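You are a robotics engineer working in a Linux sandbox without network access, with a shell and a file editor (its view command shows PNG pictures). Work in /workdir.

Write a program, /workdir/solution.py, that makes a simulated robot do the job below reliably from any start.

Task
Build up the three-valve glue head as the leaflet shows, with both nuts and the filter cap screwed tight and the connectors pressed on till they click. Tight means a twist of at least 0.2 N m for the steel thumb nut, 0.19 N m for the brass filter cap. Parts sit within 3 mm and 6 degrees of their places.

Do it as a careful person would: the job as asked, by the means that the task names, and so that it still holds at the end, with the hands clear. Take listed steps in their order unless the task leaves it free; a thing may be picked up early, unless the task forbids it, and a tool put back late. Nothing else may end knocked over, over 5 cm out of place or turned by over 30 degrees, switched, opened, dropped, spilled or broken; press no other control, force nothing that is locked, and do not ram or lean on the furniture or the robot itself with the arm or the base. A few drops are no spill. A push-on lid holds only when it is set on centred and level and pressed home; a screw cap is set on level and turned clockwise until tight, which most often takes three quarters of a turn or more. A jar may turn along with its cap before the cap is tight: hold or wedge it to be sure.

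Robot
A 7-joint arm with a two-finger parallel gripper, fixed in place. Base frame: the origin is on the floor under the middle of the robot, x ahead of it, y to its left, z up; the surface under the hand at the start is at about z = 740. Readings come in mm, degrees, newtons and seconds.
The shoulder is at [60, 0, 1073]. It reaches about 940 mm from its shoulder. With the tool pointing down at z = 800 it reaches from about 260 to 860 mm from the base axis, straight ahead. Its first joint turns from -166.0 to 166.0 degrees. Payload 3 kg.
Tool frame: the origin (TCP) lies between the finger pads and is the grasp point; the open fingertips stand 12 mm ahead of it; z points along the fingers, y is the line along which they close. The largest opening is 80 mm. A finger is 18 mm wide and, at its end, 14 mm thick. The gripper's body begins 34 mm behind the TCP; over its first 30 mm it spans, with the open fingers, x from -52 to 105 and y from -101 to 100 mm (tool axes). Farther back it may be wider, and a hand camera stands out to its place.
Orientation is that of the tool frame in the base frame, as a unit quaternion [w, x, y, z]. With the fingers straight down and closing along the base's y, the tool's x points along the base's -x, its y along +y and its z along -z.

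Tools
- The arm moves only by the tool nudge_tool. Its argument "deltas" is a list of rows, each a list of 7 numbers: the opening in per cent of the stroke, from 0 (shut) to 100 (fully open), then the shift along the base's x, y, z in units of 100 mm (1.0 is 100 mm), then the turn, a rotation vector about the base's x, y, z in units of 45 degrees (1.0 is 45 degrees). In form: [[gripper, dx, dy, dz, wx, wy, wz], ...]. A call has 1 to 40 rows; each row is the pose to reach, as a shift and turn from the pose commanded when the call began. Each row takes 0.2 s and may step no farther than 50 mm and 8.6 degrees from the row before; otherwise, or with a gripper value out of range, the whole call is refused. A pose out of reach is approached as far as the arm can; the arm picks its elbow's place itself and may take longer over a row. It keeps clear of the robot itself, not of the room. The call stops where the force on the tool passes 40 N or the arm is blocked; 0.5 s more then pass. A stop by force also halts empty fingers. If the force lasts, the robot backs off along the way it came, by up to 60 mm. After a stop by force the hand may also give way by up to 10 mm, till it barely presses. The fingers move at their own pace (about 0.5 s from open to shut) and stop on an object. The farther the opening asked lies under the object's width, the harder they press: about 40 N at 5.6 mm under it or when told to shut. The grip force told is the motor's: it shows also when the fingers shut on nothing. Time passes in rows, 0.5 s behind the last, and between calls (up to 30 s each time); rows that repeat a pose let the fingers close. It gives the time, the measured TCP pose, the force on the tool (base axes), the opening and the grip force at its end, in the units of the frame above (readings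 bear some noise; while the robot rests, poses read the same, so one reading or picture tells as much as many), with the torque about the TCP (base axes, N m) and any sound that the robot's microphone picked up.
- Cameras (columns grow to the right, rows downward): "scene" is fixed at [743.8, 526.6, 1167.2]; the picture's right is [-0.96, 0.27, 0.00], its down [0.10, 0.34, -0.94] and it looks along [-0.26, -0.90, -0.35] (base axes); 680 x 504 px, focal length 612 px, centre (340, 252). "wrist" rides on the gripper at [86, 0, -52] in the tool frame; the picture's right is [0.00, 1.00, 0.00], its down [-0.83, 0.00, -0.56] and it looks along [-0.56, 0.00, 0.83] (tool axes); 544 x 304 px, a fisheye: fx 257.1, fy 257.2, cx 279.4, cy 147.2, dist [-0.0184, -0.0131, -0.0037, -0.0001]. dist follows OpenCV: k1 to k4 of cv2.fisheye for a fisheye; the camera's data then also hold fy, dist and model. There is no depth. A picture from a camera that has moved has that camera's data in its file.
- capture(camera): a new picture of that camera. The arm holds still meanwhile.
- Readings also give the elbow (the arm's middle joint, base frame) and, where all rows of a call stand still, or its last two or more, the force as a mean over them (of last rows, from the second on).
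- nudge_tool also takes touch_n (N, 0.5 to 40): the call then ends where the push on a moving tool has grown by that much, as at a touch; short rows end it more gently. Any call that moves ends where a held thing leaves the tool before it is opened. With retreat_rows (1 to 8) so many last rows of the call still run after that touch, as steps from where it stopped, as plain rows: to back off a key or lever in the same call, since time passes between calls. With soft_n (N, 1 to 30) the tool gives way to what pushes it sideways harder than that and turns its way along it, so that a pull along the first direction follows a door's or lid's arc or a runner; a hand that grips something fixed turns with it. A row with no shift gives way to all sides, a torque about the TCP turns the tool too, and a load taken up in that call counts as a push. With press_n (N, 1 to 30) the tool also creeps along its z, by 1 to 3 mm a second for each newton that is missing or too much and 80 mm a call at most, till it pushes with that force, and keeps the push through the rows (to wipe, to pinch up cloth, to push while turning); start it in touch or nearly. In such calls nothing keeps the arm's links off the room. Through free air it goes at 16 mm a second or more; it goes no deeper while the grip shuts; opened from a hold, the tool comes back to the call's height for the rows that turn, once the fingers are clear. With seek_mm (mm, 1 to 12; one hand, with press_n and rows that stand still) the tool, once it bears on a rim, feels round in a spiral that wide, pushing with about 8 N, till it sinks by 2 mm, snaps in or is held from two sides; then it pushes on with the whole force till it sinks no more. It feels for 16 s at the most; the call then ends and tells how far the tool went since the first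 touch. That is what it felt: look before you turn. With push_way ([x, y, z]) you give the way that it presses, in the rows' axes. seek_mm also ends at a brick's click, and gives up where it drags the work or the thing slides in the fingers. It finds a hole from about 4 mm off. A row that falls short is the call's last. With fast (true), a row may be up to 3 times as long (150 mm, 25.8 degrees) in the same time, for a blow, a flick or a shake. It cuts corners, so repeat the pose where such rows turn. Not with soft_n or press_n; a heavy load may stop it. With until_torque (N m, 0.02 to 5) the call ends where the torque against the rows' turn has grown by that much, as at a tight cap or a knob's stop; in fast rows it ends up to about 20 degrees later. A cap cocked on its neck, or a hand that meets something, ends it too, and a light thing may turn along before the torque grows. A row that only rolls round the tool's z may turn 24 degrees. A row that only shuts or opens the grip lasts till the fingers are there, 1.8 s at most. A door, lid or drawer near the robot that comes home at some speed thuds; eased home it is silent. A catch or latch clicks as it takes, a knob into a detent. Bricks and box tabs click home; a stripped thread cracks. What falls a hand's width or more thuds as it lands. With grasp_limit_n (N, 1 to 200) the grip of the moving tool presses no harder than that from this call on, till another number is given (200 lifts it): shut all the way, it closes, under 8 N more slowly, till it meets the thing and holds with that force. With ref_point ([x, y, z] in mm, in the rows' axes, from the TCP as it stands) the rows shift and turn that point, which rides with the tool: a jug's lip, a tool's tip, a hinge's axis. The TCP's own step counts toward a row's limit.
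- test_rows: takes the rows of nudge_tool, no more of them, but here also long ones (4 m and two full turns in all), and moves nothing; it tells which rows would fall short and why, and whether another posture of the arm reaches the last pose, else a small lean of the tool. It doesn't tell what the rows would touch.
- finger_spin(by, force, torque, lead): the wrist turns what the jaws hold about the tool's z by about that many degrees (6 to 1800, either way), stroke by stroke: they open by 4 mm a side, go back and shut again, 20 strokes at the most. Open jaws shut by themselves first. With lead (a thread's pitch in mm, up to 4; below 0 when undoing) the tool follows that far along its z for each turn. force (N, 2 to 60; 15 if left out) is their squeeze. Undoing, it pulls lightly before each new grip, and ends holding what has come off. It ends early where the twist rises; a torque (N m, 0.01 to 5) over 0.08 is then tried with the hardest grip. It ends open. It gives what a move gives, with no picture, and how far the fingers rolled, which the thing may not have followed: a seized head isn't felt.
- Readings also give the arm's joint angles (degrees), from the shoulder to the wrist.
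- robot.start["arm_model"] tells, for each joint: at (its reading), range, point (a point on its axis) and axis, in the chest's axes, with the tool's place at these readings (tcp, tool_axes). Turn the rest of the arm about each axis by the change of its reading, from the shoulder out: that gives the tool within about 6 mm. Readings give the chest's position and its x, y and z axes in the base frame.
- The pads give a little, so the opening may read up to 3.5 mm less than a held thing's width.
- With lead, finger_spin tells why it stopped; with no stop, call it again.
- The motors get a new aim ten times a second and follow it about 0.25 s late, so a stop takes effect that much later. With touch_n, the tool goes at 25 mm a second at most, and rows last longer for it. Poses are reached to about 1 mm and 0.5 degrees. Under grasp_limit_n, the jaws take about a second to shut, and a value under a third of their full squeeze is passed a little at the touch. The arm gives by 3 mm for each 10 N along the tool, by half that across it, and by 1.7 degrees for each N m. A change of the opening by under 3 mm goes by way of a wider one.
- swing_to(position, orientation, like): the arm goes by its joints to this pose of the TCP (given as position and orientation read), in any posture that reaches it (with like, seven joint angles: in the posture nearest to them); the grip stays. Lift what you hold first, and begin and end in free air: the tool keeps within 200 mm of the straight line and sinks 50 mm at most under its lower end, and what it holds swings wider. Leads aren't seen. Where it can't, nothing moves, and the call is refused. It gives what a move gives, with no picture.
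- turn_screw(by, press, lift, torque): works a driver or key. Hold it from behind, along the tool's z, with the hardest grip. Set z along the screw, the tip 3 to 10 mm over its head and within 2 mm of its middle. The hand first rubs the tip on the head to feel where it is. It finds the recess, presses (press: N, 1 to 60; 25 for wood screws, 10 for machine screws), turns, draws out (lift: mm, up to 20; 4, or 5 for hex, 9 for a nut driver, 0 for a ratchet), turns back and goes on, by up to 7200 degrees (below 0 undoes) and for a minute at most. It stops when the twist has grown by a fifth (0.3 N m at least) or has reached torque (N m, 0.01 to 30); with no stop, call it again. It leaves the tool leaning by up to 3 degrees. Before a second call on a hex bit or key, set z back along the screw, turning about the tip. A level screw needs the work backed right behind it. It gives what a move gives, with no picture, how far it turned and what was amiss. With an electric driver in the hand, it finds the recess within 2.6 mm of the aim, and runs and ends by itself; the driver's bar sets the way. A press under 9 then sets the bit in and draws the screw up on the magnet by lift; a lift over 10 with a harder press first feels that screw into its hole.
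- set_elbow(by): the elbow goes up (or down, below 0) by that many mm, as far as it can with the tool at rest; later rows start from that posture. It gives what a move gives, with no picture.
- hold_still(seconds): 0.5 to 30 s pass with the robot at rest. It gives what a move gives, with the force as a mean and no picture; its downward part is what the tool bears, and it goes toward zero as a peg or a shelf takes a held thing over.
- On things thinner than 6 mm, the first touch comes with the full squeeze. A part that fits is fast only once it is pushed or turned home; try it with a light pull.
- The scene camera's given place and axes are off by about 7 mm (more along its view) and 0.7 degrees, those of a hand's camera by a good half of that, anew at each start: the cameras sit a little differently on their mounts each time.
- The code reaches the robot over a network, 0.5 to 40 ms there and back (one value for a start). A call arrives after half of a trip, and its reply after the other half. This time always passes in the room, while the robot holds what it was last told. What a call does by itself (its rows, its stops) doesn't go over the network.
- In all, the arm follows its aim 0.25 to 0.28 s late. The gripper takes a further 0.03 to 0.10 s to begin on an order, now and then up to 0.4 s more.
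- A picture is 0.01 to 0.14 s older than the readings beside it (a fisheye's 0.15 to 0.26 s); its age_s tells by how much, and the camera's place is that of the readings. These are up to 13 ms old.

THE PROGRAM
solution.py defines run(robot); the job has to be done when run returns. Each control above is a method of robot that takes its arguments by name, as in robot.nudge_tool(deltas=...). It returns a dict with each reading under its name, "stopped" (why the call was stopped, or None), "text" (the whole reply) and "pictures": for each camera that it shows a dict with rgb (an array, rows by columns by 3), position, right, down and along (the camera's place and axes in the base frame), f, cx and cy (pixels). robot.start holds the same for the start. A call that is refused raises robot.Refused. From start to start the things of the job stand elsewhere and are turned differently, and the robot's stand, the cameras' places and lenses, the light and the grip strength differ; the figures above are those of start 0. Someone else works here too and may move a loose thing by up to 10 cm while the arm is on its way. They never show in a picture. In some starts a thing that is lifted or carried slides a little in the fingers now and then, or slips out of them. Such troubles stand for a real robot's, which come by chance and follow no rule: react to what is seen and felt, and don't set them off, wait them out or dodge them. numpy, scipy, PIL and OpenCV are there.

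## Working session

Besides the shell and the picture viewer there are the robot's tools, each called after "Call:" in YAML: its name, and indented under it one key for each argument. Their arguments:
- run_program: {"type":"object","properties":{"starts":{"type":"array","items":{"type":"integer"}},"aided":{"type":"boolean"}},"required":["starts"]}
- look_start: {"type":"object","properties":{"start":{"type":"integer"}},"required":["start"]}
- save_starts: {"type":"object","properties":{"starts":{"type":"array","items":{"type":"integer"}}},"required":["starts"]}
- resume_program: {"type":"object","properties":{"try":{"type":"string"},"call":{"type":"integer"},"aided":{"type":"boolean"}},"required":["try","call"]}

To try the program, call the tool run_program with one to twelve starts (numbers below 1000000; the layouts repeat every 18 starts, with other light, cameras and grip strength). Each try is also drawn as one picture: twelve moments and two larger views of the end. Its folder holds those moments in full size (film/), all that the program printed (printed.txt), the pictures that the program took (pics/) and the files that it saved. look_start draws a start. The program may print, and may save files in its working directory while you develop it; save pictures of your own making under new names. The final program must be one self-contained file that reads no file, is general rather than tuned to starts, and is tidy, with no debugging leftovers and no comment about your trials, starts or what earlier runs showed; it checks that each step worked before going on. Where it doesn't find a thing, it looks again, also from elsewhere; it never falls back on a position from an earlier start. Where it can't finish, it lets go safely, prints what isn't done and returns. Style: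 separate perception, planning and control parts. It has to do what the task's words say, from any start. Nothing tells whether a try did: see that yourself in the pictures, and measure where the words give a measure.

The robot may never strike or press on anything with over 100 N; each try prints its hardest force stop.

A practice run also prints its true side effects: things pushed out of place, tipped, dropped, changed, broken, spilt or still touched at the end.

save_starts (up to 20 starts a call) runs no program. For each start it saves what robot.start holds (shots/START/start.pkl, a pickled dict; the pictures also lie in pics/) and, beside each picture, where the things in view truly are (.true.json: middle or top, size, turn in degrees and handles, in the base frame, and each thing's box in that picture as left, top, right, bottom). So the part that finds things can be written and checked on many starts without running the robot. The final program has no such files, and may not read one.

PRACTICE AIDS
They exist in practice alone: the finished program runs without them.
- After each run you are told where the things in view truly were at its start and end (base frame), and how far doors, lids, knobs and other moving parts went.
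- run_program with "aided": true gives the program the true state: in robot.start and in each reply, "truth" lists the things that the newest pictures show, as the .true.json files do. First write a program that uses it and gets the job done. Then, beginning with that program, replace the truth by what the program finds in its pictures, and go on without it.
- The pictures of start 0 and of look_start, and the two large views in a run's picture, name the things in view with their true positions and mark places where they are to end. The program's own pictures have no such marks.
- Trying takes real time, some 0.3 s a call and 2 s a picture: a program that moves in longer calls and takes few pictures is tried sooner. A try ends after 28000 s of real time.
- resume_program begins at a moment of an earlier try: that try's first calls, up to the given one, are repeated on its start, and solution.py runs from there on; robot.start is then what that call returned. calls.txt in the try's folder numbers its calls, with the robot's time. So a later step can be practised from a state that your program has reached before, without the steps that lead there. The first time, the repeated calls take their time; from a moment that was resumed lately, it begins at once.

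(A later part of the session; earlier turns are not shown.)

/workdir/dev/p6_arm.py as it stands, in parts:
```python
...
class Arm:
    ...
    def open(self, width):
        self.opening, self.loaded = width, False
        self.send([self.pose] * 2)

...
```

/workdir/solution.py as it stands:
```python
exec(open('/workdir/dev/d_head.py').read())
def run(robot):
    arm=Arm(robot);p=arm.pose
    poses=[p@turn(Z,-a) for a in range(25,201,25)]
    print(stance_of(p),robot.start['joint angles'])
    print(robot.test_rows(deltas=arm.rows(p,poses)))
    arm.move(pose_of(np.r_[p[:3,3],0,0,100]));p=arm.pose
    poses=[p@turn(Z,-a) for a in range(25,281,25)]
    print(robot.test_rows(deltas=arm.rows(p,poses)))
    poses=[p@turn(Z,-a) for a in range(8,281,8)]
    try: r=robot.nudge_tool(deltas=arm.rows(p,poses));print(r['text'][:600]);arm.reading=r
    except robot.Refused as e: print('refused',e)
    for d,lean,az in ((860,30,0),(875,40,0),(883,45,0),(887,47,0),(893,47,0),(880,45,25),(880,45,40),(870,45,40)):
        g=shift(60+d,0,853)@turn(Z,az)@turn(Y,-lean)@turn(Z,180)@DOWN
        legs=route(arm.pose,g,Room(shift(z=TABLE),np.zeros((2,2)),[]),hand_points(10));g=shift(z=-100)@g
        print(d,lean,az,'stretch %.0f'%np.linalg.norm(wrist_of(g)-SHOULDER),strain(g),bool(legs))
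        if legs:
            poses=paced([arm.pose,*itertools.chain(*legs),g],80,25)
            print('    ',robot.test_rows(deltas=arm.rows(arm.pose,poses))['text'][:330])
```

```bash
cd /workdir/dev; cat p7_job.py
```

```text
# ----------------------------------------------------------------------------------------------
# The job: looking round
# ----------------------------------------------------------------------------------------------


class Lookout:
    """Takes the hand camera to where it sees what is sought, and keeps what is known of the bench."""
    SWEEP = [(x, -150) for x in (330, 110, -110, -330)] + [(x, 120) for x in (-330, -110, 110, 330)]

    def __init__(self, arm):
        self.arm, self.bench = arm, None
        self.spreads = itertools.cycle((1.0, 1.4, 1.2))

    def view(self, room, target, span, rolls=(0, -180, -90, 90), pitches=(25, 12, 0, -15)):
        """A list of one view of the target, from the handiest of these stances; empty if none can be taken."""
        self.arm.opening = 10
        now, points, options = stance_of(self.arm.pose)[5], hand_points(round(self.arm.width)), []
        for (i, roll), (j, pitch) in itertools.product(enumerate(rolls), enumerate(pitches)):
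            pose = outlook(self.arm.camera, target, span, roll, pitch)
            if np.isfinite(strain(pose)) and room.safe_height(pose, points) <= pose[2, 3]:
                options.append((strain(pose) + 10 * j + 40 * (i > 1) + abs(roll - now) / 6, pose))
        for _, pose in sorted(options, key=lambda option: option[0]):
            legs = route(self.arm.pose, pose, room, points)
            if legs and self.arm.reaches(legs):
                self.arm.follow(legs)
                return [self.arm.look()]
        return []

    def circle(self, target, span):
        """Views of the target from three sides."""
        room, sides = self.bench.room(), [(0, -30, 30), (-100, -120, -75), (-180, -160, 90)]
        order = 1 if stance_of(self.arm.pose)[5] > -90 else -1
        return [view for rolls in sides[::order] for view in self.view(room, target, span, rolls)]

    def sweep(self):
        """Views all over the bench, from other places than the last time."""
        room, frame, spread = self.bench.room(), self.bench.manifold.pose, next(self.spreads)
        return [view for spot in self.SWEEP for view in self.view(room, apply(frame, spread * np.r_[spot, 0]), 300)]

    def overview(self, ahead):
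        """Finds the manifold and the leaflet from high up, first in the direction given and then to its sides."""
        empty, views = Room(shift(z=TABLE), np.zeros((2, 2)), []), []
        for aside in (0, 35, -35):
            for pitch in (22, -12):
                pose = turn(Z, ahead + aside) @ shift(450, 0, TABLE + 370) @ turn(Y, pitch) @ DOWN
                self.arm.follow(route(self.arm.pose, pose, empty, hand_points(10)))
                views.append(self.arm.look())
            manifold = find_manifold(views)
            leaflet = manifold and find_leaflet(views, manifold)
            if leaflet:
                self.bench = Bench(manifold, leaflet, views)
                return views
        raise Trouble('the manifold with its leaflet was not found')

    def survey(self, scene):
        """Finds the manifold, learns from it how the camera sits, and then finds the parts."""
        self.arm.opening = 10
        ahead = bench_bearing(scene)
        high = self.overview(bearing(self.arm.pose[:3, 3]) if ahead is None else ahead)
        bench, wide, close = self.bench, self.sweep(), []
        for span in (210, 240):
            room, deck = bench.room(), apply(bench.manifold.pose, (32, 0, DECK))
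            for roll in (-180, -125, -70, -15, 40, 90):
                close += self.view(room, deck, span, (roll,), (0, 10, -10, 20))
            if align_camera(close, wide, bench.manifold) > 0.5:
                break
        else:
            raise Trouble('the pictures of the manifold do not agree')
        fit(bench.leaflet, high + wide, 20 * ON_LEVEL, [bench.manifold], off=8)
        bench.chart(high + wide)
        bench.search(wide + close, (bench.manifold.pose, 540, 340))
        bench.chart(high + wide + close)
        for kind in bench.SEARCH_ORDER:
            self.follow_up(kind)

    def examine(self, near):
        """Takes stock anew round a point."""
        spot = np.r_[near[:2], TABLE]
        views = self.circle(spot, 260)
        self.bench.review(views)
        self.bench.search(views, (shift(*spot), 170, 170), tumbled=True)

    def follow_up(self, kind):
        """Has a closer look at the places where a missing thing of the kind may be."""
        examined = []
        for spot in self.bench.suspects.pop(kind, []):
            if self.bench.missing(kind) and len(examined) < 3 and all(np.linalg.norm(spot - e) > 70 for e in examined):
                examined.append(spot)
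                self.examine(spot)
        self.bench.suspects.pop(kind, None)

    def look_for(self, kind, near):
        """Seeks the missing parts of a kind, however they lie: round a point, and then all over the bench."""
        bench = self.bench
        if near is not None:
            self.examine(near)
            self.follow_up(kind)
        if bench.missing(kind):
            views = self.sweep()
            bench.review(views)
            bench.search(views, (bench.manifold.pose, 640, 440), tumbled=True)
            for sought in ['rack'] * (kind == 'plunger') + [kind]:
                self.follow_up(sought)


# ----------------------------------------------------------------------------------------------
# The job: fitting the parts
# ----------------------------------------------------------------------------------------------


class Handler:
    """Takes a part, carries it and lets it go.

    held: the kind of part in the fingers. hold: the tool's pose in its frame. last_seen: where a part got out of sight.
    barred: tool poses that the arm has proved unable to get to.
    """
    HOVER = 50.0

    def __init__(self, arm, bench):
        self.arm, self.bench = arm, bench
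        self.held, self.hold, self.grip, self.last_seen = None, None, None, None
        self.barred = []

    def in_hand(self):
        return Body(self.held, self.arm.pose @ inverse(self.hold))

    def travel(self, grasp, height):
        """Goes to a height over the grasp, if the arm can get to the grasp itself."""
        points = hand_points(round(grasp.opening))
        if self.held:
            points = np.vstack([points, apply(inverse(self.hold), SHAPES[self.held].corners)])
        legs = route(self.arm.pose, shift(z=height) @ grasp.pose, self.bench.room(), points)
        if not (legs and self.arm.reaches([*legs, [grasp.pose]])):
            self.barred.append(grasp.pose)
            raise OutOfReach('the hand cannot get there')
        self.arm.follow(legs)

    def approach(self, goal):
        """Goes down to a pose, feeling for what may be in the way. True if it got there."""
        arm, over = self.arm, shift(z=5) @ goal
        rows = paced([arm.pose, shift(z=30) @ goal, over], 10) + [over]
        if arm.send(rows, touch_n=8) and arm.move(goal, 3, rest=1, touch_n=8):
            arm.settle(goal, 0.6)
        else:
            arm.unload()
        return arm.pose[2, 3] < goal[2, 3] + 2.5

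    def lose_sight(self, body, why):
        self.bench.loose.remove(body)
        self.last_seen = body.middle
        raise Trouble(why)

    def take(self, transfer):
        """Looks at the part from over it, and grips it where it then is."""
        arm, body, grasp = self.arm, transfer.body, transfer.take
        self.travel(grasp, self.HOVER)
        arm.open(grasp.opening)
        before = body.pose
        if not self.bench.confirm(body, [arm.look()]):
            self.lose_sight(body, 'it is no longer where it was')
        if np.linalg.norm(gap(before, body.pose), axis=1).max() > 8:
            raise Trouble('it stands otherwise than it seemed from afar')
        if not self.approach(body.pose @ inverse(before) @ grasp.pose):
            self.lose_sight(body, 'the fingers met something on their way down')
        arm.squeeze(PARTS[body.kind].squeeze)
        if not -3.5 < arm.width - transfer.grip.width < 1.5:
            self.lose_sight(body, f'the fingers closed to {arm.width:.1f} mm')
        stray = twist_of(inverse(body.pose @ transfer.hold) @ arm.pose) * BETWEEN_PADS
        self.held, self.hold, self.grip, arm.loaded = body.kind, nudged(transfer.hold, stray), transfer.grip, True
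        self.bench.loose.remove(body)

    def check_hold(self, view):
        slide = slide_in_hand(self.in_hand(), view, self.bench.bodies)
        if slide is not None:
            self.hold = self.hold @ inverse(slide)
            raise Trouble('it has slid in the fingers')

    def set_down(self, grasp):
        """Puts the part on the table; how it then lies has to be seen."""
        if grasp.pose is None:
            raise Trouble('there is no place to put it down')
        self.travel(grasp, 30)
        self.approach(grasp.pose)
        self.let_go(grasp.opening)

    def disown(self):
        """From here on, the part is not counted as being in the fingers."""
        self.held, self.last_seen, self.arm.loaded = None, self.arm.pose[:3, 3], False

    def let_go(self, opening):
        self.disown()
        self.arm.unload()
        self.arm.open(opening)
        self.arm.rise(self.HOVER, rest=1)

    def withdraw(self):
        """Opens the fingers where they are shut and lifts the hand clear of all parts."""
        arm = self.arm
        if arm.opening == 0:
            arm.unload()
            arm.open(arm.width + SNUG)
        if arm.pose[2, 3] < TABLE + 185:
            arm.rise(TABLE + 190 - arm.pose[2, 3], rest=1)


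class Screwing:
    """Turns a threaded part on its seat, stroke by stroke, between the rolls low and high."""
    LIGHT_GRIP, HARD_GRIP = 20.0, 200.0
    RUN_DOWN_TORQUE, TIGHTENING_TORQUE, PROOF_TORQUE = 0.14, 0.36, 0.22

    def __init__(self, arm, room, seat, grip):
        self.arm, self.opening = arm, round(grip.width + SNUG)
        self.goal = seat @ grip.frame @ DOWN @ shift(z=-BITE)
        self.low, self.high = free_sweep(room, self.goal, hand_points(self.opening))
        if self.high - self.low < 30:
            raise Trouble('the hand has no room to turn it')

    def stance(self, height, roll):
        return pose_of(np.r_[self.goal[:3, 3] + height * Z, 0, 0, roll])

    def roll(self, angle, pace, lead=0.0, **options):
        """Turns the hand clockwise, following a thread. Gives the angle that it turned and whether it was stopped."""
        start = self.arm.pose
        angles = np.linspace(0, angle, int(abs(angle) / pace) + 2)[1:]
        free = self.arm.send([start @ shift(z=lead * a / 360) @ turn(Z, a) for a in angles], **options)
        return stance_of(self.arm.pose)[5] - stance_of(start)[5], not free

    def regrip(self, height, roll, force):
        self.arm.unload()
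        self.arm.open(self.opening)
        self.roll(roll - stance_of(self.arm.pose)[5], 22)
        self.arm.settle(self.stance(height, roll), 0.6)
        self.arm.squeeze(force)
        self.arm.unload()

    def run_down(self, height):
        """Spins the part, which stands so high over its seat, till the twist rises."""
        allowance = 360 * (1.6 * height / THREAD_LEAD + 1.5)
        self.regrip(height, self.low, self.LIGHT_GRIP)
        self.arm.unload(keep=4)
        while allowance > 0:
            angle, met = self.roll(self.high - self.low, 20, THREAD_LEAD, until_torque=self.RUN_DOWN_TORQUE)
            height, allowance = max(0, height - THREAD_LEAD * angle / 360), allowance - max(angle, 30)
            if met:
                return
            self.regrip(height, self.low, self.LIGHT_GRIP)

    def back_off(self, height):
        """Undoes a part that binds before it is home by a stroke."""
        self.regrip(height, self.high, self.HARD_GRIP)
        self.roll(self.low - self.high, 12, THREAD_LEAD, until_torque=self.TIGHTENING_TORQUE)

    def meets(self, torque, span, pace):
        """Whether the part, turned with the hardest grip, resists with the torque within the span."""
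        self.regrip(0, self.low, self.HARD_GRIP)
        return self.roll(min(span, self.high - self.low), pace, until_torque=torque)[1]

    def tighten(self):
        """Turns till the twist is well over what is asked, or the pads slip. True if the part then bears that twist."""
        for _ in range(3):
            firm = 0
            for _ in range(3):
                firm += self.meets(self.TIGHTENING_TORQUE, 80, 8)
                if firm == 2:
                    return True
            if self.meets(self.PROOF_TORQUE, 40, 3):
                return True
        return False


class Builder:
    """Takes one part after the other to its seat, and makes sure of each before it goes on."""
    SETBACKS, TRIES_PER_GRIP = 12, 4

    def __init__(self, arm, lookout):
        self.arm, self.lookout, self.bench = arm, lookout, lookout.bench
        self.handler = Handler(arm, self.bench)
        self.tries = 0

    def build(self):
        for kind, index in STEPS:
            self.install(kind, index)

    def install(self, kind, index):
        handler, patience, troubled = self.handler, self.SETBACKS, False
        handler.barred, handler.last_seen = [], None
        while (kind, index) not in self.bench.fitted:
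            if patience <= 0:
                raise Trouble(f'{name_of(kind, index)} could not be fitted')
            try:
                if troubled and not handler.held:
                    handler.withdraw()
                troubled = False
                self.attempt(kind, index)
                patience -= 1
            except OutOfReach:
                patience -= 0.2
            except Trouble as trouble:
                print(f'{name_of(kind, index)}: {trouble}')
                troubled, patience = True, patience - 1
                if isinstance(trouble, Slip):
                    handler.disown()

    def attempt(self, kind, index):
        """One step toward having the seat filled: a part is fitted, or else laid where it can be taken better."""
        handler, seat = self.handler, self.bench.seat(kind, index)
        if not handler.held:
            if self.bench.missing(kind):
                self.seek(kind, index)
            if (kind, index) in self.bench.fitted:
                return
            handler.take(self.choose(kind, index))
            self.tries = 0
            if PARTS[kind].thread and distance(handler.in_hand().pose, seat) < PARTS[kind].thread - 0.5:
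                return self.screw(kind, index)
        planner = Planner(self.bench, handler.in_hand(), seat, handler.barred)
        grasp = planner.seating(handler.hold, handler.grip, stance_of(self.arm.pose)[5])
        if grasp.cost < np.inf and self.tries < self.TRIES_PER_GRIP:
            self.seat(kind, index, grasp)
        else:
            handler.set_down(planner.laying(handler.hold, handler.grip))

    def seek(self, kind, index):
        """Finds a part that is unaccounted for. One that was lost near its seat may have fallen onto it."""
        near, seat = self.handler.last_seen, self.bench.seat(kind, index)[:3, 3]
        self.handler.last_seen = None
        if near is not None and np.hypot(*(near - seat)[:2]) < 45:
            body = self.bench.on_seat(kind, index, self.lookout.circle(seat, 200))
            if body and self.bench.sits_right(body, index) and not (PARTS[kind].thread or kind == 'connector'):
                self.bench.enter(body, index)
            elif body:
                self.bench.loose.append(body)
        if self.bench.missing(kind):
            self.lookout.look_for(kind, near)

    def choose(self, kind, index):
        """The best transfer for any loose part of the kind; one that is in the way at the seat goes first."""
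        seat, bodies = self.bench.seat(kind, index), self.bench.of_kind(kind)
        bodies = [body for body in bodies if distance(body.pose, seat) < 30] or bodies
        plans = [Planner(self.bench, body, seat, self.handler.barred).plan() for body in bodies]
        best = min([Transfer(), *plans], key=lambda plan: plan.cost)
        if best.body is None:
            self.handler.barred = []
            if bodies:
                self.handler.lose_sight(bodies[0], 'the hand cannot get at it as it seems to lie')
            raise Trouble('none is in sight')
        return best

    def seat(self, kind, index, grasp):
        """Puts the held part on its seat, makes it fast, lets go and looks at it."""
        arm, handler, bench, part = self.arm, self.handler, self.bench, PARTS[kind]
        handler.travel(grasp, part.mouth + 15)
        self.tries += 1
        view, planned = arm.look(), bench.seat(kind, index)
        handler.check_hold(view)
        if kind == 'connector':
            bench.locate_coil(index, view, handler.in_hand())
        goal = bench.seat(kind, index) @ inverse(planned) @ grasp.pose
        if not self.insert(kind, goal):
            arm.unload()
            arm.move(shift(z=part.mouth + 15) @ goal, 5)
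            raise Trouble('it does not go onto its seat')
        if part.thread:
            return self.screw(kind, index)
        handler.let_go(grasp.opening)
        body = self.inspect(kind, index)
        if kind != 'connector' and not bench.sits_right(body, index):
            bench.loose.append(body)
            raise Trouble('it does not sit right')
        bench.enter(body, index)

    def insert(self, kind, goal):
        """Lowers the part onto its seat, feeling round for the way in if it catches. True if it went home."""
        arm, part, clicks = self.arm, PARTS[kind], self.arm.clicks
        over = shift(z=part.mouth + 2.5) @ goal
        if not arm.move(over, 4, rest=1, touch_n=8):
            return False
        arm.settle(over)
        if kind == 'connector':
            arm.move(goal, 2, touch_n=3)
            if arm.pose[2, 3] < goal[2, 3] + part.mouth + 1:
                arm.send([arm.pose] * 2, press_n=30, seek_mm=3)
            return arm.clicks > clicks
        rest = shift(z=part.thread) @ goal
        arm.send(paced([arm.pose, shift(z=4) @ rest], 4) + paced([shift(z=4) @ rest, shift(z=-3) @ rest], 1.5), touch_n=8)
        if arm.pose[2, 3] > rest[2, 3] + 2.4:
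            arm.send([arm.pose] * 2, press_n=10, seek_mm=4, push_way=[0, 0, -1])
        return arm.pose[2, 3] < rest[2, 3] + 2.4

    def screw(self, kind, index):
        """Runs the part that stands on its thread down, looks that it is home, and tightens it."""
        handler, bench, seat = self.handler, self.bench, self.bench.seat(kind, index)
        height = np.clip(handler.in_hand().place[2] - seat[2, 3], 0, PARTS[kind].thread)
        handler.disown()
        screwing = Screwing(self.arm, bench.room(), seat, handler.grip)
        screwing.run_down(height)
        handler.let_go(screwing.opening)
        body = self.inspect(kind, index)
        bench.loose.append(body)
        height = max(0.0, body.place[2] - seat[2, 3])
        grasp = Grasp(screwing.stance(height, screwing.low), screwing.opening)
        handler.travel(grasp, handler.HOVER)
        self.arm.open(grasp.opening)
        if not handler.approach(grasp.pose):
            handler.lose_sight(body, 'the fingers met something on their way down')
        if height > 1.5:
            screwing.back_off(height)
            raise Trouble('it binds before it is home')
        if not screwing.tighten():
            print(f'{name_of(kind, index)}: the pads slip before it is proved tight')
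        handler.let_go(screwing.opening)
        bench.loose.remove(body)
        bench.enter(body, index)

    def inspect(self, kind, index):
        """The part as it is seen at its seat. One that looks amiss is looked at from other sides too."""
        bench, views = self.bench, [self.arm.look()]
        body = bench.on_seat(kind, index, views)
        if not (body and bench.sits_right(body, index)):
            body = bench.on_seat(kind, index, views + self.lookout.circle(bench.seat(kind, index)[:3, 3], 200))
        if not body:
            raise Trouble('it is not to be seen on its seat')
        return body

    def finish(self):
        """Puts down what the hand may still hold, and takes the hand clear."""
        handler = self.handler
        if handler.held:
            planner = Planner(self.bench, handler.in_hand(), np.eye(4), [])
            handler.set_down(planner.laying(handler.hold, handler.grip))
        handler.withdraw()
        self.arm.rise(80)


def run(robot):
    arm = Arm(robot)
    lookout, builder = Lookout(arm), None
    try:
        lookout.survey(View(robot.start['pictures']['scene']))
        builder = Builder(arm, lookout)
        builder.build()
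    except Trouble as trouble:
        print(f'Giving up: {trouble}.')
    try:
        if builder:
            builder.finish()
    except Trouble as trouble:
        print(f'The hand could not be taken clear: {trouble}.')
    left = [name_of(*step) for step in STEPS if not builder or step not in builder.bench.fitted]
    print(f'Not fitted: {", ".join(left)}.' if left else 'The glue head is built up.')
```

```bash
cd /workdir; cat dev/d_head.py; cut -c1-400 runs/024_start0/printed.txt | tail -20; echo "exec(open('/workdir/dev/d_run.py').read())" > solution.py; cd dev; python3 -c "exec(open('d_run.py').read()); print('ok')"; rm -f log.txt; df -h /workdir | tail -1
```

```text
import pickle,glob,json,time,sys,os
for _f in ('p1_core','p2_kit','p3_view','p3b_find','p4_bench','p5_plan','p5b_grasp','p6_arm','p7_job'):
    if os.path.exists('/workdir/dev/%s.py'%_f): exec(compile(open('/workdir/dev/%s.py'%_f).read(),'/workdir/dev/%s.py'%_f,'exec'))
np.set_printoptions(precision=2,suppress=True,linewidth=200)
ZOOM_DOUBT=0.01; WOBBLE=[.15,.15,.15,.04,.04,.04]
def mkview(f,mount=None):
    r=pickle.load(open(f,'rb'));T=shift(*r['p']);T[:3,:3]=r['R']
    v=View(r['pic'],mount,T,r['width']);v.name=f;v.truth=r.get('truth');return v
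def overlay(view,bodies,sc=2,crop=None,others=None):
    im=cv2.resize(view.image.astype(np.uint8)[:,:,::-1],None,fx=sc,fy=sc,interpolation=cv2.INTER_CUBIC)
    for b in bodies:
        pts=match_edges(view,b,bodies if others is None else others,2)[0]
        if len(pts):
            for u in view.project(pts): cv2.circle(im,tuple(np.round(((u+.5)*sc-.5)*4).astype(int)),3 if sc>1.5 else 2,(0,0,255) if b.kind!='bar' else (0,255,255),-1,cv2.LINE_AA,2)
    if crop is not None:
        u=view.project(crop[0]);h=crop[1]
        im=cv2.copyMakeBorder(im,*[int(h*sc)]*4,cv2.BORDER_CONSTANT)
        x,y=np.round(np.clip(u,0,view.image.shape[1::-1])*sc).astype(int);im=im[y:y+2*int(h*sc),x:x+2*int(h*sc)]
    return im
def grid(ims,cols,out='/workdir/view/m.png'):
    h=max(i.shape[0] for i in ims); w=max(i.shape[1] for i in ims)
    m=np.zeros(((len(ims)+cols-1)//cols*h,cols*w,3),np.uint8)
    for k,i in enumerate(ims): m[k//cols*h:k//cols*h+i.shape[0],k%cols*w:k%cols*w+i.shape[1]]=i
    cv2.imwrite(out,m)
finger_force: 0.0
joint angles: [9.7, -12.5, -15.9, 121.1, -4.1, 70.9, -177.1]
elbow: [74.8, -22.6, 1398.8]
joints allow a turn about the tool's z of: [300.0, -30.0]
chest position: [-0.1, 0.0, 1073.1]
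chest axes: [[1.0, 0.0, 0.0], [0.0, 1.0, 0.0], [0.0, 0.0, 1.0]]
860 30 0 stretch 705 12.462887900919668 True
     every row is in reach
875 40 0 stretch 709 22.12779937291602 True
     every row is in reach
883 45 0 stretch 714 37.840814859444635 True
     every row is in reach
887 47 0 stretch 718 inf True
     every row is in reach
893 47 0 stretch 724 inf True
     would fall short: row 8 (row 8: the arm is stretched; short by 6.0 mm and 0.0 degrees; no clear posture reaches the last pose from here)
880 45 25 stretch 715 70.70056558360659 True
     every row is in reach
880 45 40 stretch 726 inf False
870 45 40 stretch 717 inf False
ok
/dev/vda        252G  2.1G   80G   3% /
```

Call:
run_program:
  starts: [0,24,26,21]
  aided: true

```text
start 0: the program ran to its end; ended at 1215 s after 857 calls; force stops 0; side effects: none; picture: runs/025_start0/film.png
truly, at the start (base frame, mm): small blue seal middle [692.0, -70.0, 744.0], turned 132.0 degrees; plunger needle middle [780.0, -203.0, 769.0], turned -127.0 degrees; core tube middle [529.0, -101.0, 766.0], turned 118.0 degrees; black valve coil middle [258.0, -564.0, 757.0], turned 138.0 degrees; small blue seal middle [612.0, -310.0, 744.0], turned -180.0 degrees; plunger needle middle [752.0, -239.0, 769.0], turned -127.0 degrees; core tube middle [684.0, -208.0, 766.0], turned 31.0 degrees; black valve coil middle [283.0, -696.0, 757.0], turned 52.0 degrees; small blue seal middle [742.0, -37.0, 744.0], turned 156.0 degrees; plunger needle middle [725.0, -274.0, 769.0], turned -127.0 degrees; core tube middle [422.0, -202.0, 766.0], turned -174.0 degrees; black valve coil middle [100.0, -513.0, 757.0], turned 112.0 degrees; red clamp bar middle [615.0, -411.0, 745.0], turned -141.0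 degrees; short filter screen middle [409.0, -290.0, 763.0], turned -26.0 degrees; grey connector middle [443.0, -589.0, 752.0], turned 120.0 degrees; grey connector middle [207.0, -543.0, 752.0], turned -24.0 degrees
truly, at the end (base frame, mm): small blue seal middle [542.0, -292.0, 800.0], turned 107.0 degrees; core tube middle [542.0, -292.0, 829.0], turned 99.0 degrees; black valve coil middle [532.0, -283.0, 827.0], turned -136.0 degrees; black valve coil middle [441.0, -375.0, 827.0], turned -135.0 degrees; core tube middle [450.0, -384.0, 829.0], turned 171.0 degrees; black valve coil middle [487.0, -329.0, 827.0], turned -136.0 degrees; red clamp bar middle [497.0, -338.0, 849.0], turned -135.0 degrees; grey connector middle [471.0, -312.0, 832.0], turned -136.0 degrees; grey connector middle [516.0, -266.0, 832.0], turned -135.0 degrees; grey connector middle [425.0, -359.0, 832.0], turned -135.0 degrees; steel thumb nut middle [473.0, -361.0, 861.0], turned 90.0 degrees; steel thumb nut middle [519.0, -315.0, 861.0], turned -80.0 degrees; brass filter cap middle [403.0, -431.0, 817.0], turned -132.0 degrees; leaflet middle [671.0, -631.0, 873.0], turned -136.0 degrees
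connector 3: it is no longer where it was
The glue head is built up.

start 24: the program ran to its end; ended at 372 s after 286 calls; force stops 8, the hardest at 62 N; side effects: none; picture: runs/025_start24/film.png
truly, at the start (base frame, mm): small blue seal middle [477.0, 323.0, 744.0], turned -19.0 degrees; plunger needle middle [737.0, 389.0, 769.0], turned -99.0 degrees; core tube middle [424.0, 55.0, 766.0], turned 25.0 degrees; black valve coil middle [467.0, -380.0, 757.0], turned 128.0 degrees; small blue seal middle [439.0, 135.0, 744.0], turned -52.0 degrees; plunger needle middle [729.0, 345.0, 769.0], turned -99.0 degrees; core tube middle [642.0, 249.0, 766.0], turned 162.0 degrees; black valve coil middle [693.0, -237.0, 757.0], turned 0.0 degrees; small blue seal middle [595.0, 357.0, 744.0], turned -38.0 degrees; plunger needle middle [722.0, 301.0, 769.0], turned -99.0 degrees; core tube middle [792.0, 299.0, 766.0], turned -110.0 degrees; black valve coil middle [553.0, -124.0, 757.0], turned -85.0 degrees; red clamp bar middle [742.0, 135.0, 745.0], turned -86.0 degrees; short filter screen middle [490.0, 97.0, 763.0], turned -155.0 degrees; grey connector middle [708.0, -39.0, 752.0], turned 104.0 degrees; grey connector middle [464.0, -150.0, 752.0], turned -51.0 degrees
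truly, at the end (base frame, mm): small blue seal middle [590.0, 112.0, 800.0], turned -55.0 degrees; plunger needle middle [668.0, 140.0, 746.0], turned 37.0 degrees; core tube middle [424.0, 55.0, 766.0], turned 25.0 degrees; black valve coil middle [467.0, -380.0, 757.0], turned 128.0 degrees; small blue seal middle [590.0, 47.0, 800.0], turned 153.0 degrees; plunger needle middle [590.0, 112.0, 811.0], turned -104.0 degrees; core tube middle [642.0, 249.0, 766.0], turned 162.0 degrees; black valve coil middle [693.0, -237.0, 757.0], turned 0.0 degrees; small blue seal middle [590.0, 177.0, 800.0], turned -52.0 degrees; plunger needle middle [590.0, 178.0, 811.0], turned -105.0 degrees; core tube middle [792.0, 299.0, 766.0], turned -110.0 degrees; black valve coil middle [553.0, -124.0, 757.0], turned -85.0 degrees; red clamp bar middle [742.0, 135.0, 745.0], turned -86.0 degrees; short filter screen middle [490.0, 97.0, 763.0], turned -155.0 degrees; grey connector middle [708.0, -39.0, 752.0], turned 104.0 degrees; grey connector middle [464.0, -150.0, 752.0], turned -51.0 degrees
plunger needle 3: the part slipped out of the fingers
plunger needle 3: the fingers closed to 0.1 mm
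plunger needle 3: the fingers closed to 0.0 mm
plunger needle 3: the fingers closed to 0.2 mm
plunger needle 3: the part slipped out of the fingers
plunger needle 3: the arm was stopped on its way (stopped in row 3: the force on the tool passed its limit at 46 N (the readings are from after the stop); the commanded pose is now the measured one)
plunger needle 3: the arm was stopped on its way (stopped in row 3: the force on the tool passed its limit at 51 N (the readings are from after the stop); the commanded pose is now the measured one)
plunger needle 3: the arm was stopped on its way (stopped in row 3: the force on the tool passed its limit at 47 N (the readings are from after the stop); the commanded pose is now the measured one)
plunger needle 3: the arm was stopped on its way (stopped in row 3: the force on the tool passed its limit at 50 N (the readings are from after the stop); the commanded pose is now the measured one)
plunger needle 3: the arm was stopped on its way (stopped in row 3: the force on the tool passed its limit at 60 N (the readings are from after the stop); the commanded pose is now the measured one)
plunger needle 3: the part slipped out of the fingers
plunger needle 3: the fingers closed to 6.1 mm
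Giving up: plunger needle 3 could not be fitted.
Not fitted: plunger needle 3, core tube 1, core tube 2, core tube 3, valve coil 1, valve coil 2, valve coil 3, clamp bar, thumb nut 1, thumb nut 2, connector 1, connector 2, connector 3, filter screen, filter cap.

start 26: the program ran to its end; ended at 1304 s after 910 calls; force stops 0; side effects: none; picture: runs/025_start26/film.png
truly, at the start (base frame, mm): small blue seal middle [516.0, -94.0, 744.0], turned -5.0 degrees; plunger needle middle [644.0, 252.0, 769.0], turned -101.0 degrees; core tube middle [879.0, 229.0, 766.0], turned -170.0 degrees; black valve coil middle [488.0, -255.0, 757.0], turned 62.0 degrees; small blue seal middle [557.0, 155.0, 744.0], turned 113.0 degrees; plunger needle middle [636.0, 208.0, 769.0], turned -101.0 degrees; core tube middle [762.0, -10.0, 766.0], turned 33.0 degrees; black valve coil middle [774.0, -326.0, 757.0], turned -77.0 degrees; small blue seal middle [441.0, 236.0, 744.0], turned 116.0 degrees; plunger needle middle [627.0, 164.0, 769.0], turned -101.0 degrees; core tube middle [356.0, 47.0, 766.0], turned -2.0 degrees; black valve coil middle [572.0, -386.0, 757.0], turned 144.0 degrees; red clamp bar middle [722.0, 113.0, 745.0], turned -92.0 degrees; short filter screen middle [561.0, -280.0, 763.0], turned 25.0 degrees; grey connector middle [638.0, -416.0, 752.0], turned -63.0 degrees; grey connector middle [827.0, -390.0, 752.0], turned -92.0 degrees
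truly, at the end (base frame, mm): small blue seal middle [590.0, -103.0, 800.0], turned 20.0 degrees; black valve coil middle [577.0, -38.0, 827.0], turned -92.0 degrees; small blue seal middle [590.0, 27.0, 800.0], turned 118.0 degrees; black valve coil middle [578.0, -103.0, 827.0], turned -90.0 degrees; small blue seal middle [590.0, -38.0, 800.0], turned 94.0 degrees; black valve coil middle [576.0, 27.0, 827.0], turned -90.0 degrees; red clamp bar middle [590.0, -39.0, 849.0], turned -90.0 degrees; short filter screen middle [561.0, -280.0, 763.0], turned 25.0 degrees; grey connector middle [553.0, 27.0, 832.0], turned -90.0 degrees; grey connector middle [827.0, -390.0, 752.0], turned -92.0 degrees; grey connector middle [438.0, -376.0, 752.0], turned 10.0 degrees; steel thumb nut middle [590.0, -6.0, 861.0], turned -12.0 degrees; steel thumb nut middle [590.0, -71.0, 861.0], turned -116.0 degrees; brass filter cap middle [622.0, -286.0, 761.0], turned -149.0 degrees
valve coil 1: it has slid in the fingers
valve coil 2: the part slipped out of the fingers
clamp bar: the part slipped out of the fingers
connector 1: the fingers closed to 27.3 mm
connector 2: the part slipped out of the fingers
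connector 2: the part slipped out of the fingers
connector 2: the arm was stopped on its way (stopped in row 7: the arm was blocked (forearm on something outside); the commanded pose is now the measured one)
connector 2: it stands otherwise than it seemed from afar
Giving up: connector 2 could not be fitted.
Not fitted: connector 2, connector 3, filter screen, filter cap.

start 21: the program ran to its end; ended at 600 s after 371 calls; force stops 0; side effects: none; picture: runs/025_start21/film.png
truly, at the start (base frame, mm): small blue seal middle [236.0, 649.0, 744.0], turned 38.0 degrees; plunger needle middle [306.0, 813.0, 769.0], turned -62.0 degrees; core tube middle [408.0, 812.0, 766.0], turned -66.0 degrees; black valve coil middle [591.0, 173.0, 757.0], turned -130.0 degrees; small blue seal middle [180.0, 762.0, 744.0], turned -70.0 degrees; plunger needle middle [327.0, 773.0, 769.0], turned -62.0 degrees; core tube middle [508.0, 748.0, 766.0], turned -157.0 degrees; black valve coil middle [843.0, 404.0, 757.0], turned -110.0 degrees; small blue seal middle [41.0, 706.0, 744.0], turned 78.0 degrees; plunger needle middle [348.0, 733.0, 769.0], turned -62.0 degrees; core tube middle [520.0, 572.0, 766.0], turned 172.0 degrees; black valve coil middle [768.0, 275.0, 757.0], turned 141.0 degrees; red clamp bar middle [545.0, 622.0, 745.0], turned -44.0 degrees; short filter screen middle [267.0, 685.0, 763.0], turned 150.0 degrees; grey connector middle [290.0, 517.0, 752.0], turned -108.0 degrees; grey connector middle [457.0, 410.0, 752.0], turned -9.0 degrees
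truly, at the end (base frame, mm): small blue seal middle [454.0, 521.0, 800.0], turned -28.0 degrees; plunger needle middle [455.0, 520.0, 811.0], turned -50.0 degrees; core tube middle [408.0, 812.0, 766.0], turned -66.0 degrees; black valve coil middle [591.0, 173.0, 757.0], turned -130.0 degrees; small blue seal middle [408.0, 567.0, 800.0], turned -100.0 degrees; plunger needle middle [408.0, 568.0, 811.0], turned -17.0 degrees; core tube middle [508.0, 748.0, 766.0], turned -157.0 degrees; black valve coil middle [843.0, 404.0, 757.0], turned -110.0 degrees; small blue seal middle [362.0, 612.0, 800.0], turned 49.0 degrees; core tube middle [362.0, 613.0, 829.0], turned -173.0 degrees; black valve coil middle [768.0, 275.0, 757.0], turned 141.0 degrees; red clamp bar middle [545.0, 622.0, 745.0], turned -44.0 degrees; short filter screen middle [267.0, 685.0, 763.0], turned 150.0 degrees; grey connector middle [290.0, 517.0, 752.0], turned -108.0 degrees; grey connector middle [457.0, 410.0, 752.0], turned -9.0 degrees; grey connector middle [560.0, 354.0, 752.0], turned 100.0 degrees
seal 1: the fingers met something on their way down
seal 2: it has slid in the fingers
core tube 2: the fingers met something on their way down
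core tube 2: the fingers met something on their way down
core tube 2: the fingers met something on their way down
core tube 2: the fingers met something on their way down
core tube 2: the fingers met something on their way down
core tube 2: the fingers met something on their way down
core tube 2: the fingers met something on their way down
core tube 2: the fingers met something on their way down
core tube 2: the fingers met something on their way down
core tube 2: the fingers met something on their way down
core tube 2: the fingers met something on their way down
core tube 2: the fingers met something on their way down
Giving up: core tube 2 could not be fitted.
Not fitted: core tube 2, core tube 3, valve coil 1, valve coil 2, valve coil 3, clamp bar, thumb nut 1, thumb nut 2, connector 1, connector 2, connector 3, filter screen, filter cap.
```

View /workdir/runs/025_start0/film.png

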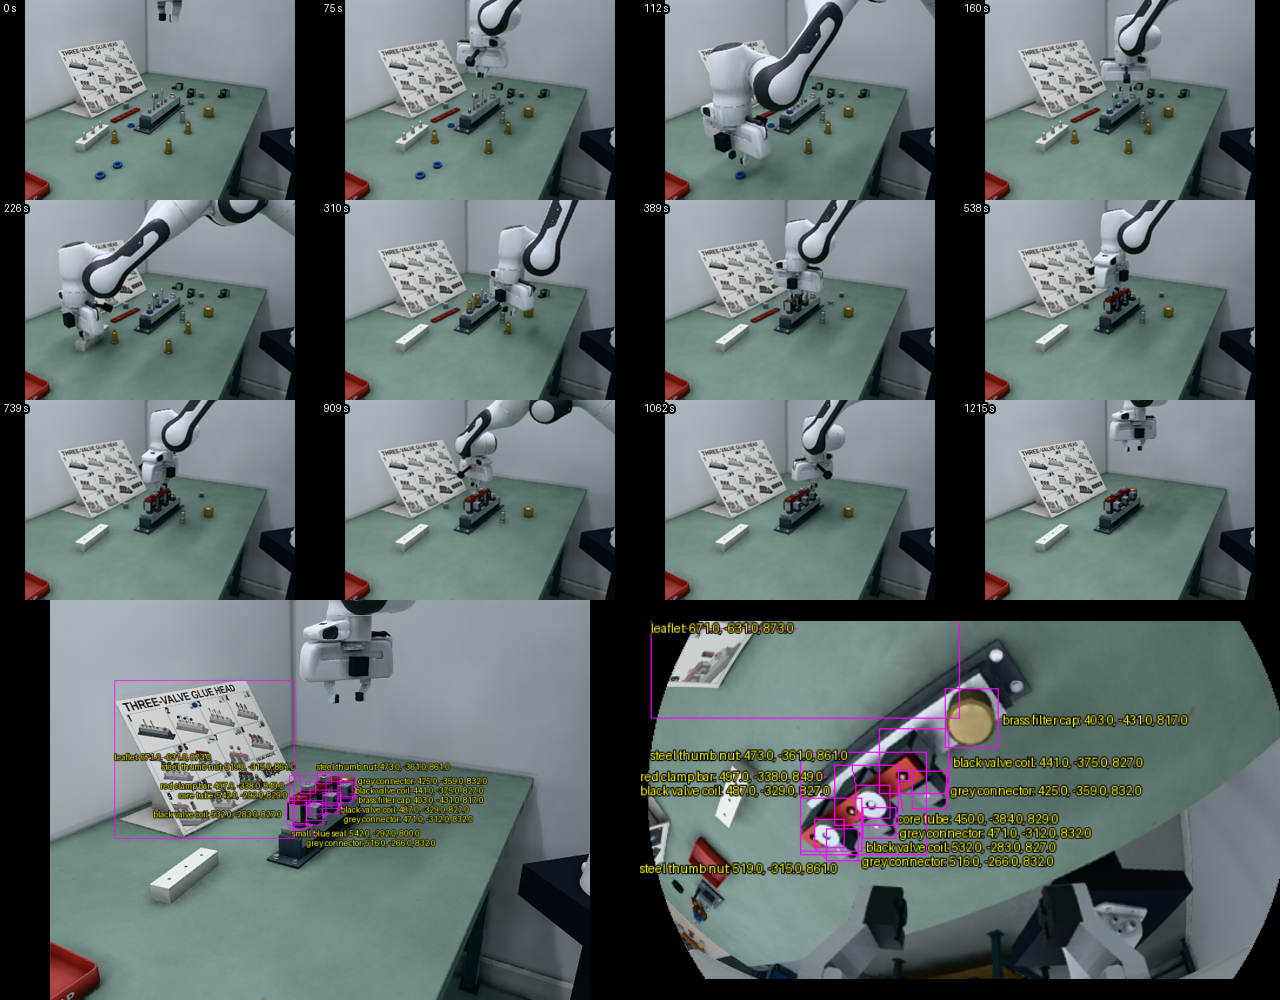

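```bash
cd /workdir/runs/025_start0; ls | grep -v pkl; n=$(grep -n "CHECKPOINT filter" log.txt | head -1 | cut -d: -f1); tail -n +$n log.txt | cut -c1-230 | awk 'NR<=40 || NR>=95' | head -130
```

```text
calls.txt
film
film.png
log.txt
pics
printed.txt
solution.py
[ 722  800s] CHECKPOINT filter 0
[ 722  800s] PLAN filter at [ 28. -95.  23.] tilt 0: roll   10 lean  0 op 37 c   2 -> roll   19 lean  0 op 29 c   0 seat
[ 724  801s]    follow<travel<take           n8  p[ 27.6 -94.6  91.4] q7 3 F[ 0. -0.  0.] Tz 0.05 w 29.4 g 0 t 1042  
[ 725  801s]    open<take                    n2  p[ 27.7 -94.6  91.4] q7 3 F[ 0. -0. -0.] Tz -0.02 w 37.0 g 0 t 1043  
[ 726  802s]   view v082 take
[ 726  802s]   confirm take filter [ 28. -95.  23.] True 0.46(0.55) truth-seen [-1.2  0.5 -0.1] tilt 0 dyaw -0
[ 727  803s]    approach<take                n6  p[ 27.5 -95.2  44.2] q7 -2 F[ 1.  0. -0.] Tz 0.04 w 37.0 g 0 t 1046 {'touch_n': 8} 
[ 728  803s]    move<approach<take           n3  p[ 26.7 -94.7  39. ] q7 -2 F[-1.  0.  1.] Tz -0.01 w 37.0 g 0 t 1047 {'touch_n': 8} 
[ 729  804s]    move<settle<approach<take    n2  p[ 27.8 -93.8  39. ] q7 -2 F[ 1. -0.  0.] Tz 0.01 w 37.0 g 0 t 1048  
[ 730  804s]    move<settle<approach<take    n2  p[ 28.3 -94.6  40.1] q7 -2 F[1. 0. 0.] Tz 0.01 w 37.0 g 0 t 1049  
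[ 731  804s]    move<settle<approach<take    n2  p[ 27.4 -95.3  40.3] q7 -2 F[-1.  0. -0.] Tz -0.02 w 37.0 g 0 t 1050  
[ 732  805s]    squeeze<take                 n2  p[ 27.7 -95.9  40.4] q7 -2 F[-0. -0.  0.] Tz 0.05 w 21.2 g 19 t 1051 {'grasp_limit_n': 20.0} 
[ 734  808s]    follow<travel<seat           n19 p[131.   -0.6 123.9] q7 9 F[-0. -0. -0.] Tz -0.03 w 21.2 g 20 t 1056  
[ 735  808s]   view v083 seat
[ 735  809s]   slide filter None truth-seen [-0.3  0.1  0.4] tilt 1 dyaw -0
[ 736  810s]    move<insert<seat             n5  p[132.3  -0.8 111.2] q7 8 F[ 0.  0. -0.] Tz 0.01 w 21.2 g 20 t 1058 {'touch_n': 8} 
[ 737  811s]    move<settle<insert<seat      n2  p[131.8   0.3 111. ] q7 8 F[-0.  0.  0.] Tz -0.01 w 21.2 g 19 t 1059  
[ 738  811s]    move<settle<insert<seat      n2  p[131.4  -2.2 111.3] q7 8 F[ 1.  0. -1.] Tz -0.04 w 21.2 g 20 t 1060  
[ 739  812s]    move<settle<insert<seat      n2  p[131.   -1.2 110.8] q7 8 F[ 0.  0. -1.] Tz -0.01 w 21.2 g 20 t 1061  
[ 740  812s]    move<settle<insert<seat      n2  p[131.8  -0.5 110.9] q7 8 F[-0. -1. -0.] Tz 0.00 w 21.2 g 20 t 1062  
[ 741  814s]    insert<seat                  n11 p[131.5  -0.4  84.1] q7 6 F[-0. -1.  3.] Tz -0.01 w 21.0 g 19 t 1065 {'touch_n': 8} 
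[ 742  815s]    unload<let_go<seat           n3  p[131.5  -0.4  84.1] q7 6 F[-1. -0.  3.] Tz -0.01 w 21.0 g 20 t 1066  
[ 743  815s]    open<let_go<seat             n2  p[130.7  -0.7  82.3] q7 6 F[0. 0. 1.] Tz 0.01 w 29.0 g 0 t 1067  
[ 744  816s]    move<rise<let_go<seat        n5  p[130.9   0.5 131.7] q7 9 F[0. 0. 0.] Tz -0.05 w 29.0 g 0 t 1068  
[ 745  816s]   view v084 inspect<seat
[ 745  816s]   refit on_seat<inspect<seat filter share 0.57 [-0.3 -0.   2.2  1.4 -1.4 -0. ] truth-seen [ 0.2 -1.7 -2.2] tilt 0 dyaw 0
[ 745  816s] CHECKPOINT cap 0
[ 745  817s] PLAN cap at [ 135. -167.   21.] tilt 0: roll  -45 lean  0 op 56 c   3 -> roll -151 lean  0 op 48 c   1 seat
[ 747  818s]    follow<travel<take           n12 p[ 135.1 -167.7   88.7] q7 -48 F[-0.  0.  0.] Tz 0.02 w 29.0 g 0 t 1072  
[ 748  818s]    open<take                    n2  p[ 135.  -167.6   88.7] q7 -48 F[ 0. -0. -0.] Tz -0.01 w 56.1 g 0 t 1073  
[ 749  818s]   view v085 take
[ 749  819s]   confirm take cap [ 135. -167.   21.] True 0.82(0.69) 
[ 750  820s]    approach<take                n6  p[ 134.5 -168.5   47.1] q7 -56 F[-0.  0. -1.] Tz 0.04 w 56.1 g 0 t 1076 {'touch_n': 8} 
[ 751  820s]    move<approach<take           n4  p[ 136.1 -165.4   41.2] q7 -58 F[0. 0. 0.] Tz 0.01 w 56.1 g 0 t 1077 {'touch_n': 8} 
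[ 752  820s]    move<settle<approach<take    n2  p[ 134.1 -166.5   41.3] q7 -58 F[0. 0. 0.] Tz -0.01 w 56.1 g 0 t 1078  
[ 753  821s]    move<settle<approach<take    n2  p[ 135.8 -166.1   41. ] q7 -57 F[-0. -0.  0.] Tz 0.02 w 56.1 g 0 t 1079  
[ 754  821s]    move<settle<approach<take    n2  p[ 134.6 -166.6   41.3] q7 -58 F[0. 0. 1.] Tz 0.05 w 56.1 g 0 t 1080  
[ 755  822s]    squeeze<take                 n2  p[ 134.6 -166.7   41.3] q7 -57 F[-0.  0.  0.] Tz 0.02 w 39.6 g 32 t 1081 {'grasp_limit_n': 35.0} 
[ 757  825s]    follow<travel<seat           n25 p[132.8  -0.7 123.7] q7 -154 F[ 0. -0. -2.] Tz 0.00 w 39.6 g 33 t 1087  
[ 758  826s]   view v086 seat
[ 812  861s]    unload<regrip<run_down<screw n3  p[132.    0.   99.5] q7 -47 F[ 0. -0.  0.] Tz -0.04 w 39.9 g 20 t 1157  
[ 813  862s]    open<regrip<run_down<screw<s n2  p[131.9   0.   99.5] q7 -47 F[-0. -0. -0.] Tz 0.02 w 47.7 g 0 t 1158  
[ 814  863s]    roll<regrip<run_down<screw<s n6  p[132.8   0.7  99.5] q7 -156 F[ 0.  0. -0.] Tz -0.02 w 47.7 g 0 t 1160  
[ 815  863s]    move<settle<regrip<run_down< n2  p[131.6  -0.2  99.6] q7 -155 F[-1. -1. -0.] Tz 0.02 w 47.7 g 0 t 1161  
[ 816  864s]    squeeze<regrip<run_down<scre n2  p[132.2  -0.5  99.5] q7 -155 F[-2.  0.  1.] Tz -0.01 w 39.9 g 20 t 1162 {'grasp_limit_n': 20.0} 
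[ 817  866s]    roll<run_down<screw<seat     n7  p[132.2  -0.1  99. ] q7 -48 F[-1.  0.  3.] Tz -0.01 w 39.9 g 20 t 1164 {'until_torque': 0.14} 
[ 818  867s]    unload<regrip<run_down<screw n3  p[132.2  -0.1  99. ] q7 -48 F[-1.  0.  2.] Tz 0.01 w 39.9 g 20 t 1165  
[ 819  867s]    open<regrip<run_down<screw<s n2  p[132.   -0.5  97.9] q7 -48 F[-0. -0.  1.] Tz -0.03 w 47.7 g 0 t 1166  
[ 820  868s]    roll<regrip<run_down<screw<s n6  p[131.1   1.   97.8] q7 -156 F[-0. -0.  1.] Tz -0.01 w 47.7 g 0 t 1168  
[ 821  868s]    move<settle<regrip<run_down< n2  p[131.8  -1.5  99.5] q7 -155 F[0. 0. 0.] Tz -0.03 w 47.7 g 0 t 1169  
[ 822  869s]    move<settle<regrip<run_down< n2  p[132.    0.5  98.3] q7 -156 F[ 0. -1. -1.] Tz -0.01 w 47.7 g 0 t 1170  
[ 823  869s]    squeeze<regrip<run_down<scre n2  p[132.6   0.2  98.1] q7 -156 F[-2.  0.  1.] Tz -0.04 w 39.7 g 20 t 1171 {'grasp_limit_n': 20.0} 
[ 824  872s]    roll<run_down<screw<seat     n7  p[132.7  -0.9  97.7] q7 -48 F[-4.  2.  4.] Tz -0.05 w 39.7 g 20 t 1173 {'until_torque': 0.14} 
[ 825  872s]    unload<regrip<run_down<screw n3  p[132.7  -0.9  97.7] q7 -48 F[-5.  2.  3.] Tz -0.02 w 39.7 g 20 t 1174  
[ 826  873s]    move<unload<regrip<run_down< n4  p[132.7  -0.9  97.7] q7 -48 F[-4.  1.  1.] Tz -0.03 w 39.7 g 20 t 1176  
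[ 827  874s]    open<regrip<run_down<screw<s n2  p[132.4  -0.7  97.8] q7 -48 F[-0. -0. -0.] Tz 0.02 w 48.7 g 0 t 1178  
[ 828  875s]    roll<regrip<run_down<screw<s n6  p[131.8  -0.4  98.8] q7 -156 F[-0. -1. -0.] Tz 0.00 w 48.7 g 0 t 1180  
[ 829  875s]    squeeze<regrip<run_down<scre n2  p[132.3  -0.6  98.8] q7 -155 F[-1. -2.  0.] Tz -0.02 w 39.8 g 19 t 1181 {'grasp_limit_n': 20.0} 
[ 830  878s]    roll<run_down<screw<seat     n7  p[132.2  -0.1  98.6] q7 -58 F[1. 1. 1.] Tz 0.01 w 39.8 g 20 t 1183 {'until_torque': 0.14} stopped in row 7: the torque grew by the amount asked
[ 831  878s]    unload<let_go<screw<seat     n3  p[132.2  -0.1  98.6] q7 -58 F[0. 0. 0.] Tz -0.06 w 39.8 g 19 t 1184  
[ 832  879s]    open<let_go<screw<seat       n2  p[132.3  -0.1  98.4] q7 -58 F[0. 0. 0.] Tz 0.02 w 47.7 g 0 t 1185  
[ 833  879s]    move<rise<let_go<screw<seat  n5  p[132.7   1.  146.4] q7 -55 F[-1. -1.  1.] Tz 0.00 w 47.7 g 0 t 1187  
[ 834  880s]   view v087 inspect<screw<seat
[ 834  880s]   refit on_seat<inspect<screw<se cap share 0.79 [-1.   0.1  0.6  0.2  0.3 -0. ] 
[ 836  882s]    follow<travel<screw<seat     n16 p[132.7  -1.2 149.7] q7 -157 F[ 0. -0.  0.] Tz 0.02 w 47.7 g 0 t 1190  
[ 837  882s]    open<screw<seat              n2  p[132.7  -1.2 149.7] q7 -157 F[-0.  0. -0.] Tz 0.01 w 47.7 g 0 t 1192  
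[ 838  883s]    approach<screw<seat          n6  p[131.    0.5 102.5] q7 -158 F[ 0.  0. -0.] Tz 0.01 w 47.7 g 0 t 1194 {'touch_n': 8} 
[ 839  883s]    move<approach<screw<seat     n3  p[132.9   0.2  97.5] q7 -159 F[0. 1. 0.] Tz -0.01 w 47.7 g 0 t 1195 {'touch_n': 8} 
[ 840  884s]    move<settle<approach<screw<s n2  p[132.   -0.5  97.6] q7 -158 F[-0.  0.  0.] Tz -0.01 w 47.7 g 0 t 1196  
[ 841  884s]    unload<regrip<meets<tighten< n3  p[132.   -0.5  97.6] q7 -158 F[ 0.  0. -0.] Tz 0.01 w 47.7 g 0 t 1197  
[ 842  884s]    open<regrip<meets<tighten<sc n2  p[132.   -0.5  97.6] q7 -158 F[0. 0. 0.] Tz -0.02 w 47.7 g 0 t 1198  
[ 843  885s]    roll<regrip<meets<tighten<sc n1  p[132.   -0.5  97.6] q7 -158 F[-1. -0.  0.] Tz -0.05 w 47.7 g 0 t 1199  
[ 844  885s]    squeeze<regrip<meets<tighten n2  p[132.3  -0.6  97.6] q7 -158 F[-0. -0.  0.] Tz -0.01 w 39.2 g 40 t 1200 {'grasp_limit_n': 200.0} 
[ 845  886s]    roll<meets<tighten<screw<sea n11 p[131.8  -0.9  97.6] q7 -145 F[-0.  0.  1.] Tz -0.26 w 39.2 g 39 t 1201 {'until_torque': 0.36} stopped in row 3: the torque grew by the amount asked
[ 846  887s]    unload<regrip<meets<tighten< n3  p[131.8  -0.9  97.5] q7 -145 F[ 0. -0.  0.] Tz -0.31 w 39.2 g 39 t 1202  
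[ 847  888s]    open<regrip<meets<tighten<sc n2  p[131.8  -0.9  97.5] q7 -146 F[-0. -0.  0.] Tz 0.02 w 48.1 g 0 t 1204  
[ 848  888s]    roll<regrip<meets<tighten<sc n1  p[131.2  -0.8  97.6] q7 -158 F[-0. -0.  0.] Tz -0.02 w 48.1 g 0 t 1204  
[ 849  888s]    move<settle<regrip<meets<tig n2  p[132.8   0.   97.7] q7 -158 F[ 0. -1. -0.] Tz -0.02 w 48.1 g 0 t 1205  
[ 850  889s]    move<settle<regrip<meets<tig n2  p[132.5  -0.2  96.5] q7 -158 F[1. 1. 1.] Tz 0.00 w 48.1 g 0 t 1206  
[ 851  889s]    squeeze<regrip<meets<tighten n2  p[132.5  -0.2  96.5] q7 -158 F[-0. -0.  0.] Tz 0.01 w 39.6 g 40 t 1207 {'grasp_limit_n': 200.0} 
[ 852  890s]    roll<meets<tighten<screw<sea n11 p[132.7  -0.   96.4] q7 -155 F[ 1. -0. -0.] Tz -0.18 w 39.5 g 40 t 1208 {'until_torque': 0.36} stopped in row 2: the torque grew by the amount asked
[ 853  891s]    unload<let_go<screw<seat     n3  p[132.7  -0.   96.5] q7 -155 F[ 0. -0.  0.] Tz -0.20 w 39.5 g 40 t 1209  
[ 854  891s]    open<let_go<screw<seat       n2  p[132.7  -0.   96.5] q7 -156 F[-0.  0.  0.] Tz 0.03 w 48.5 g 0 t 1211  
[ 855  892s]    move<rise<let_go<screw<seat  n5  p[132.3  -1.7 146.7] q7 -155 F[ 0.  0. -0.] Tz 0.01 w 48.5 g 0 t 1212  
[ 856  892s]    move<rise<withdraw<finish    n4  p[132.6  -0.2 189.1] q7 -154 F[ 0.  0. -0.] Tz -0.01 w 48.5 g 0 t 1214  
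[ 857  893s]    move<rise<finish             n6  p[132.6  -0.4 270.5] q7 -153 F[0. 0. 0.] Tz 0.00 w 48.5 g 0 t 1215  
[ 857  893s] END
```

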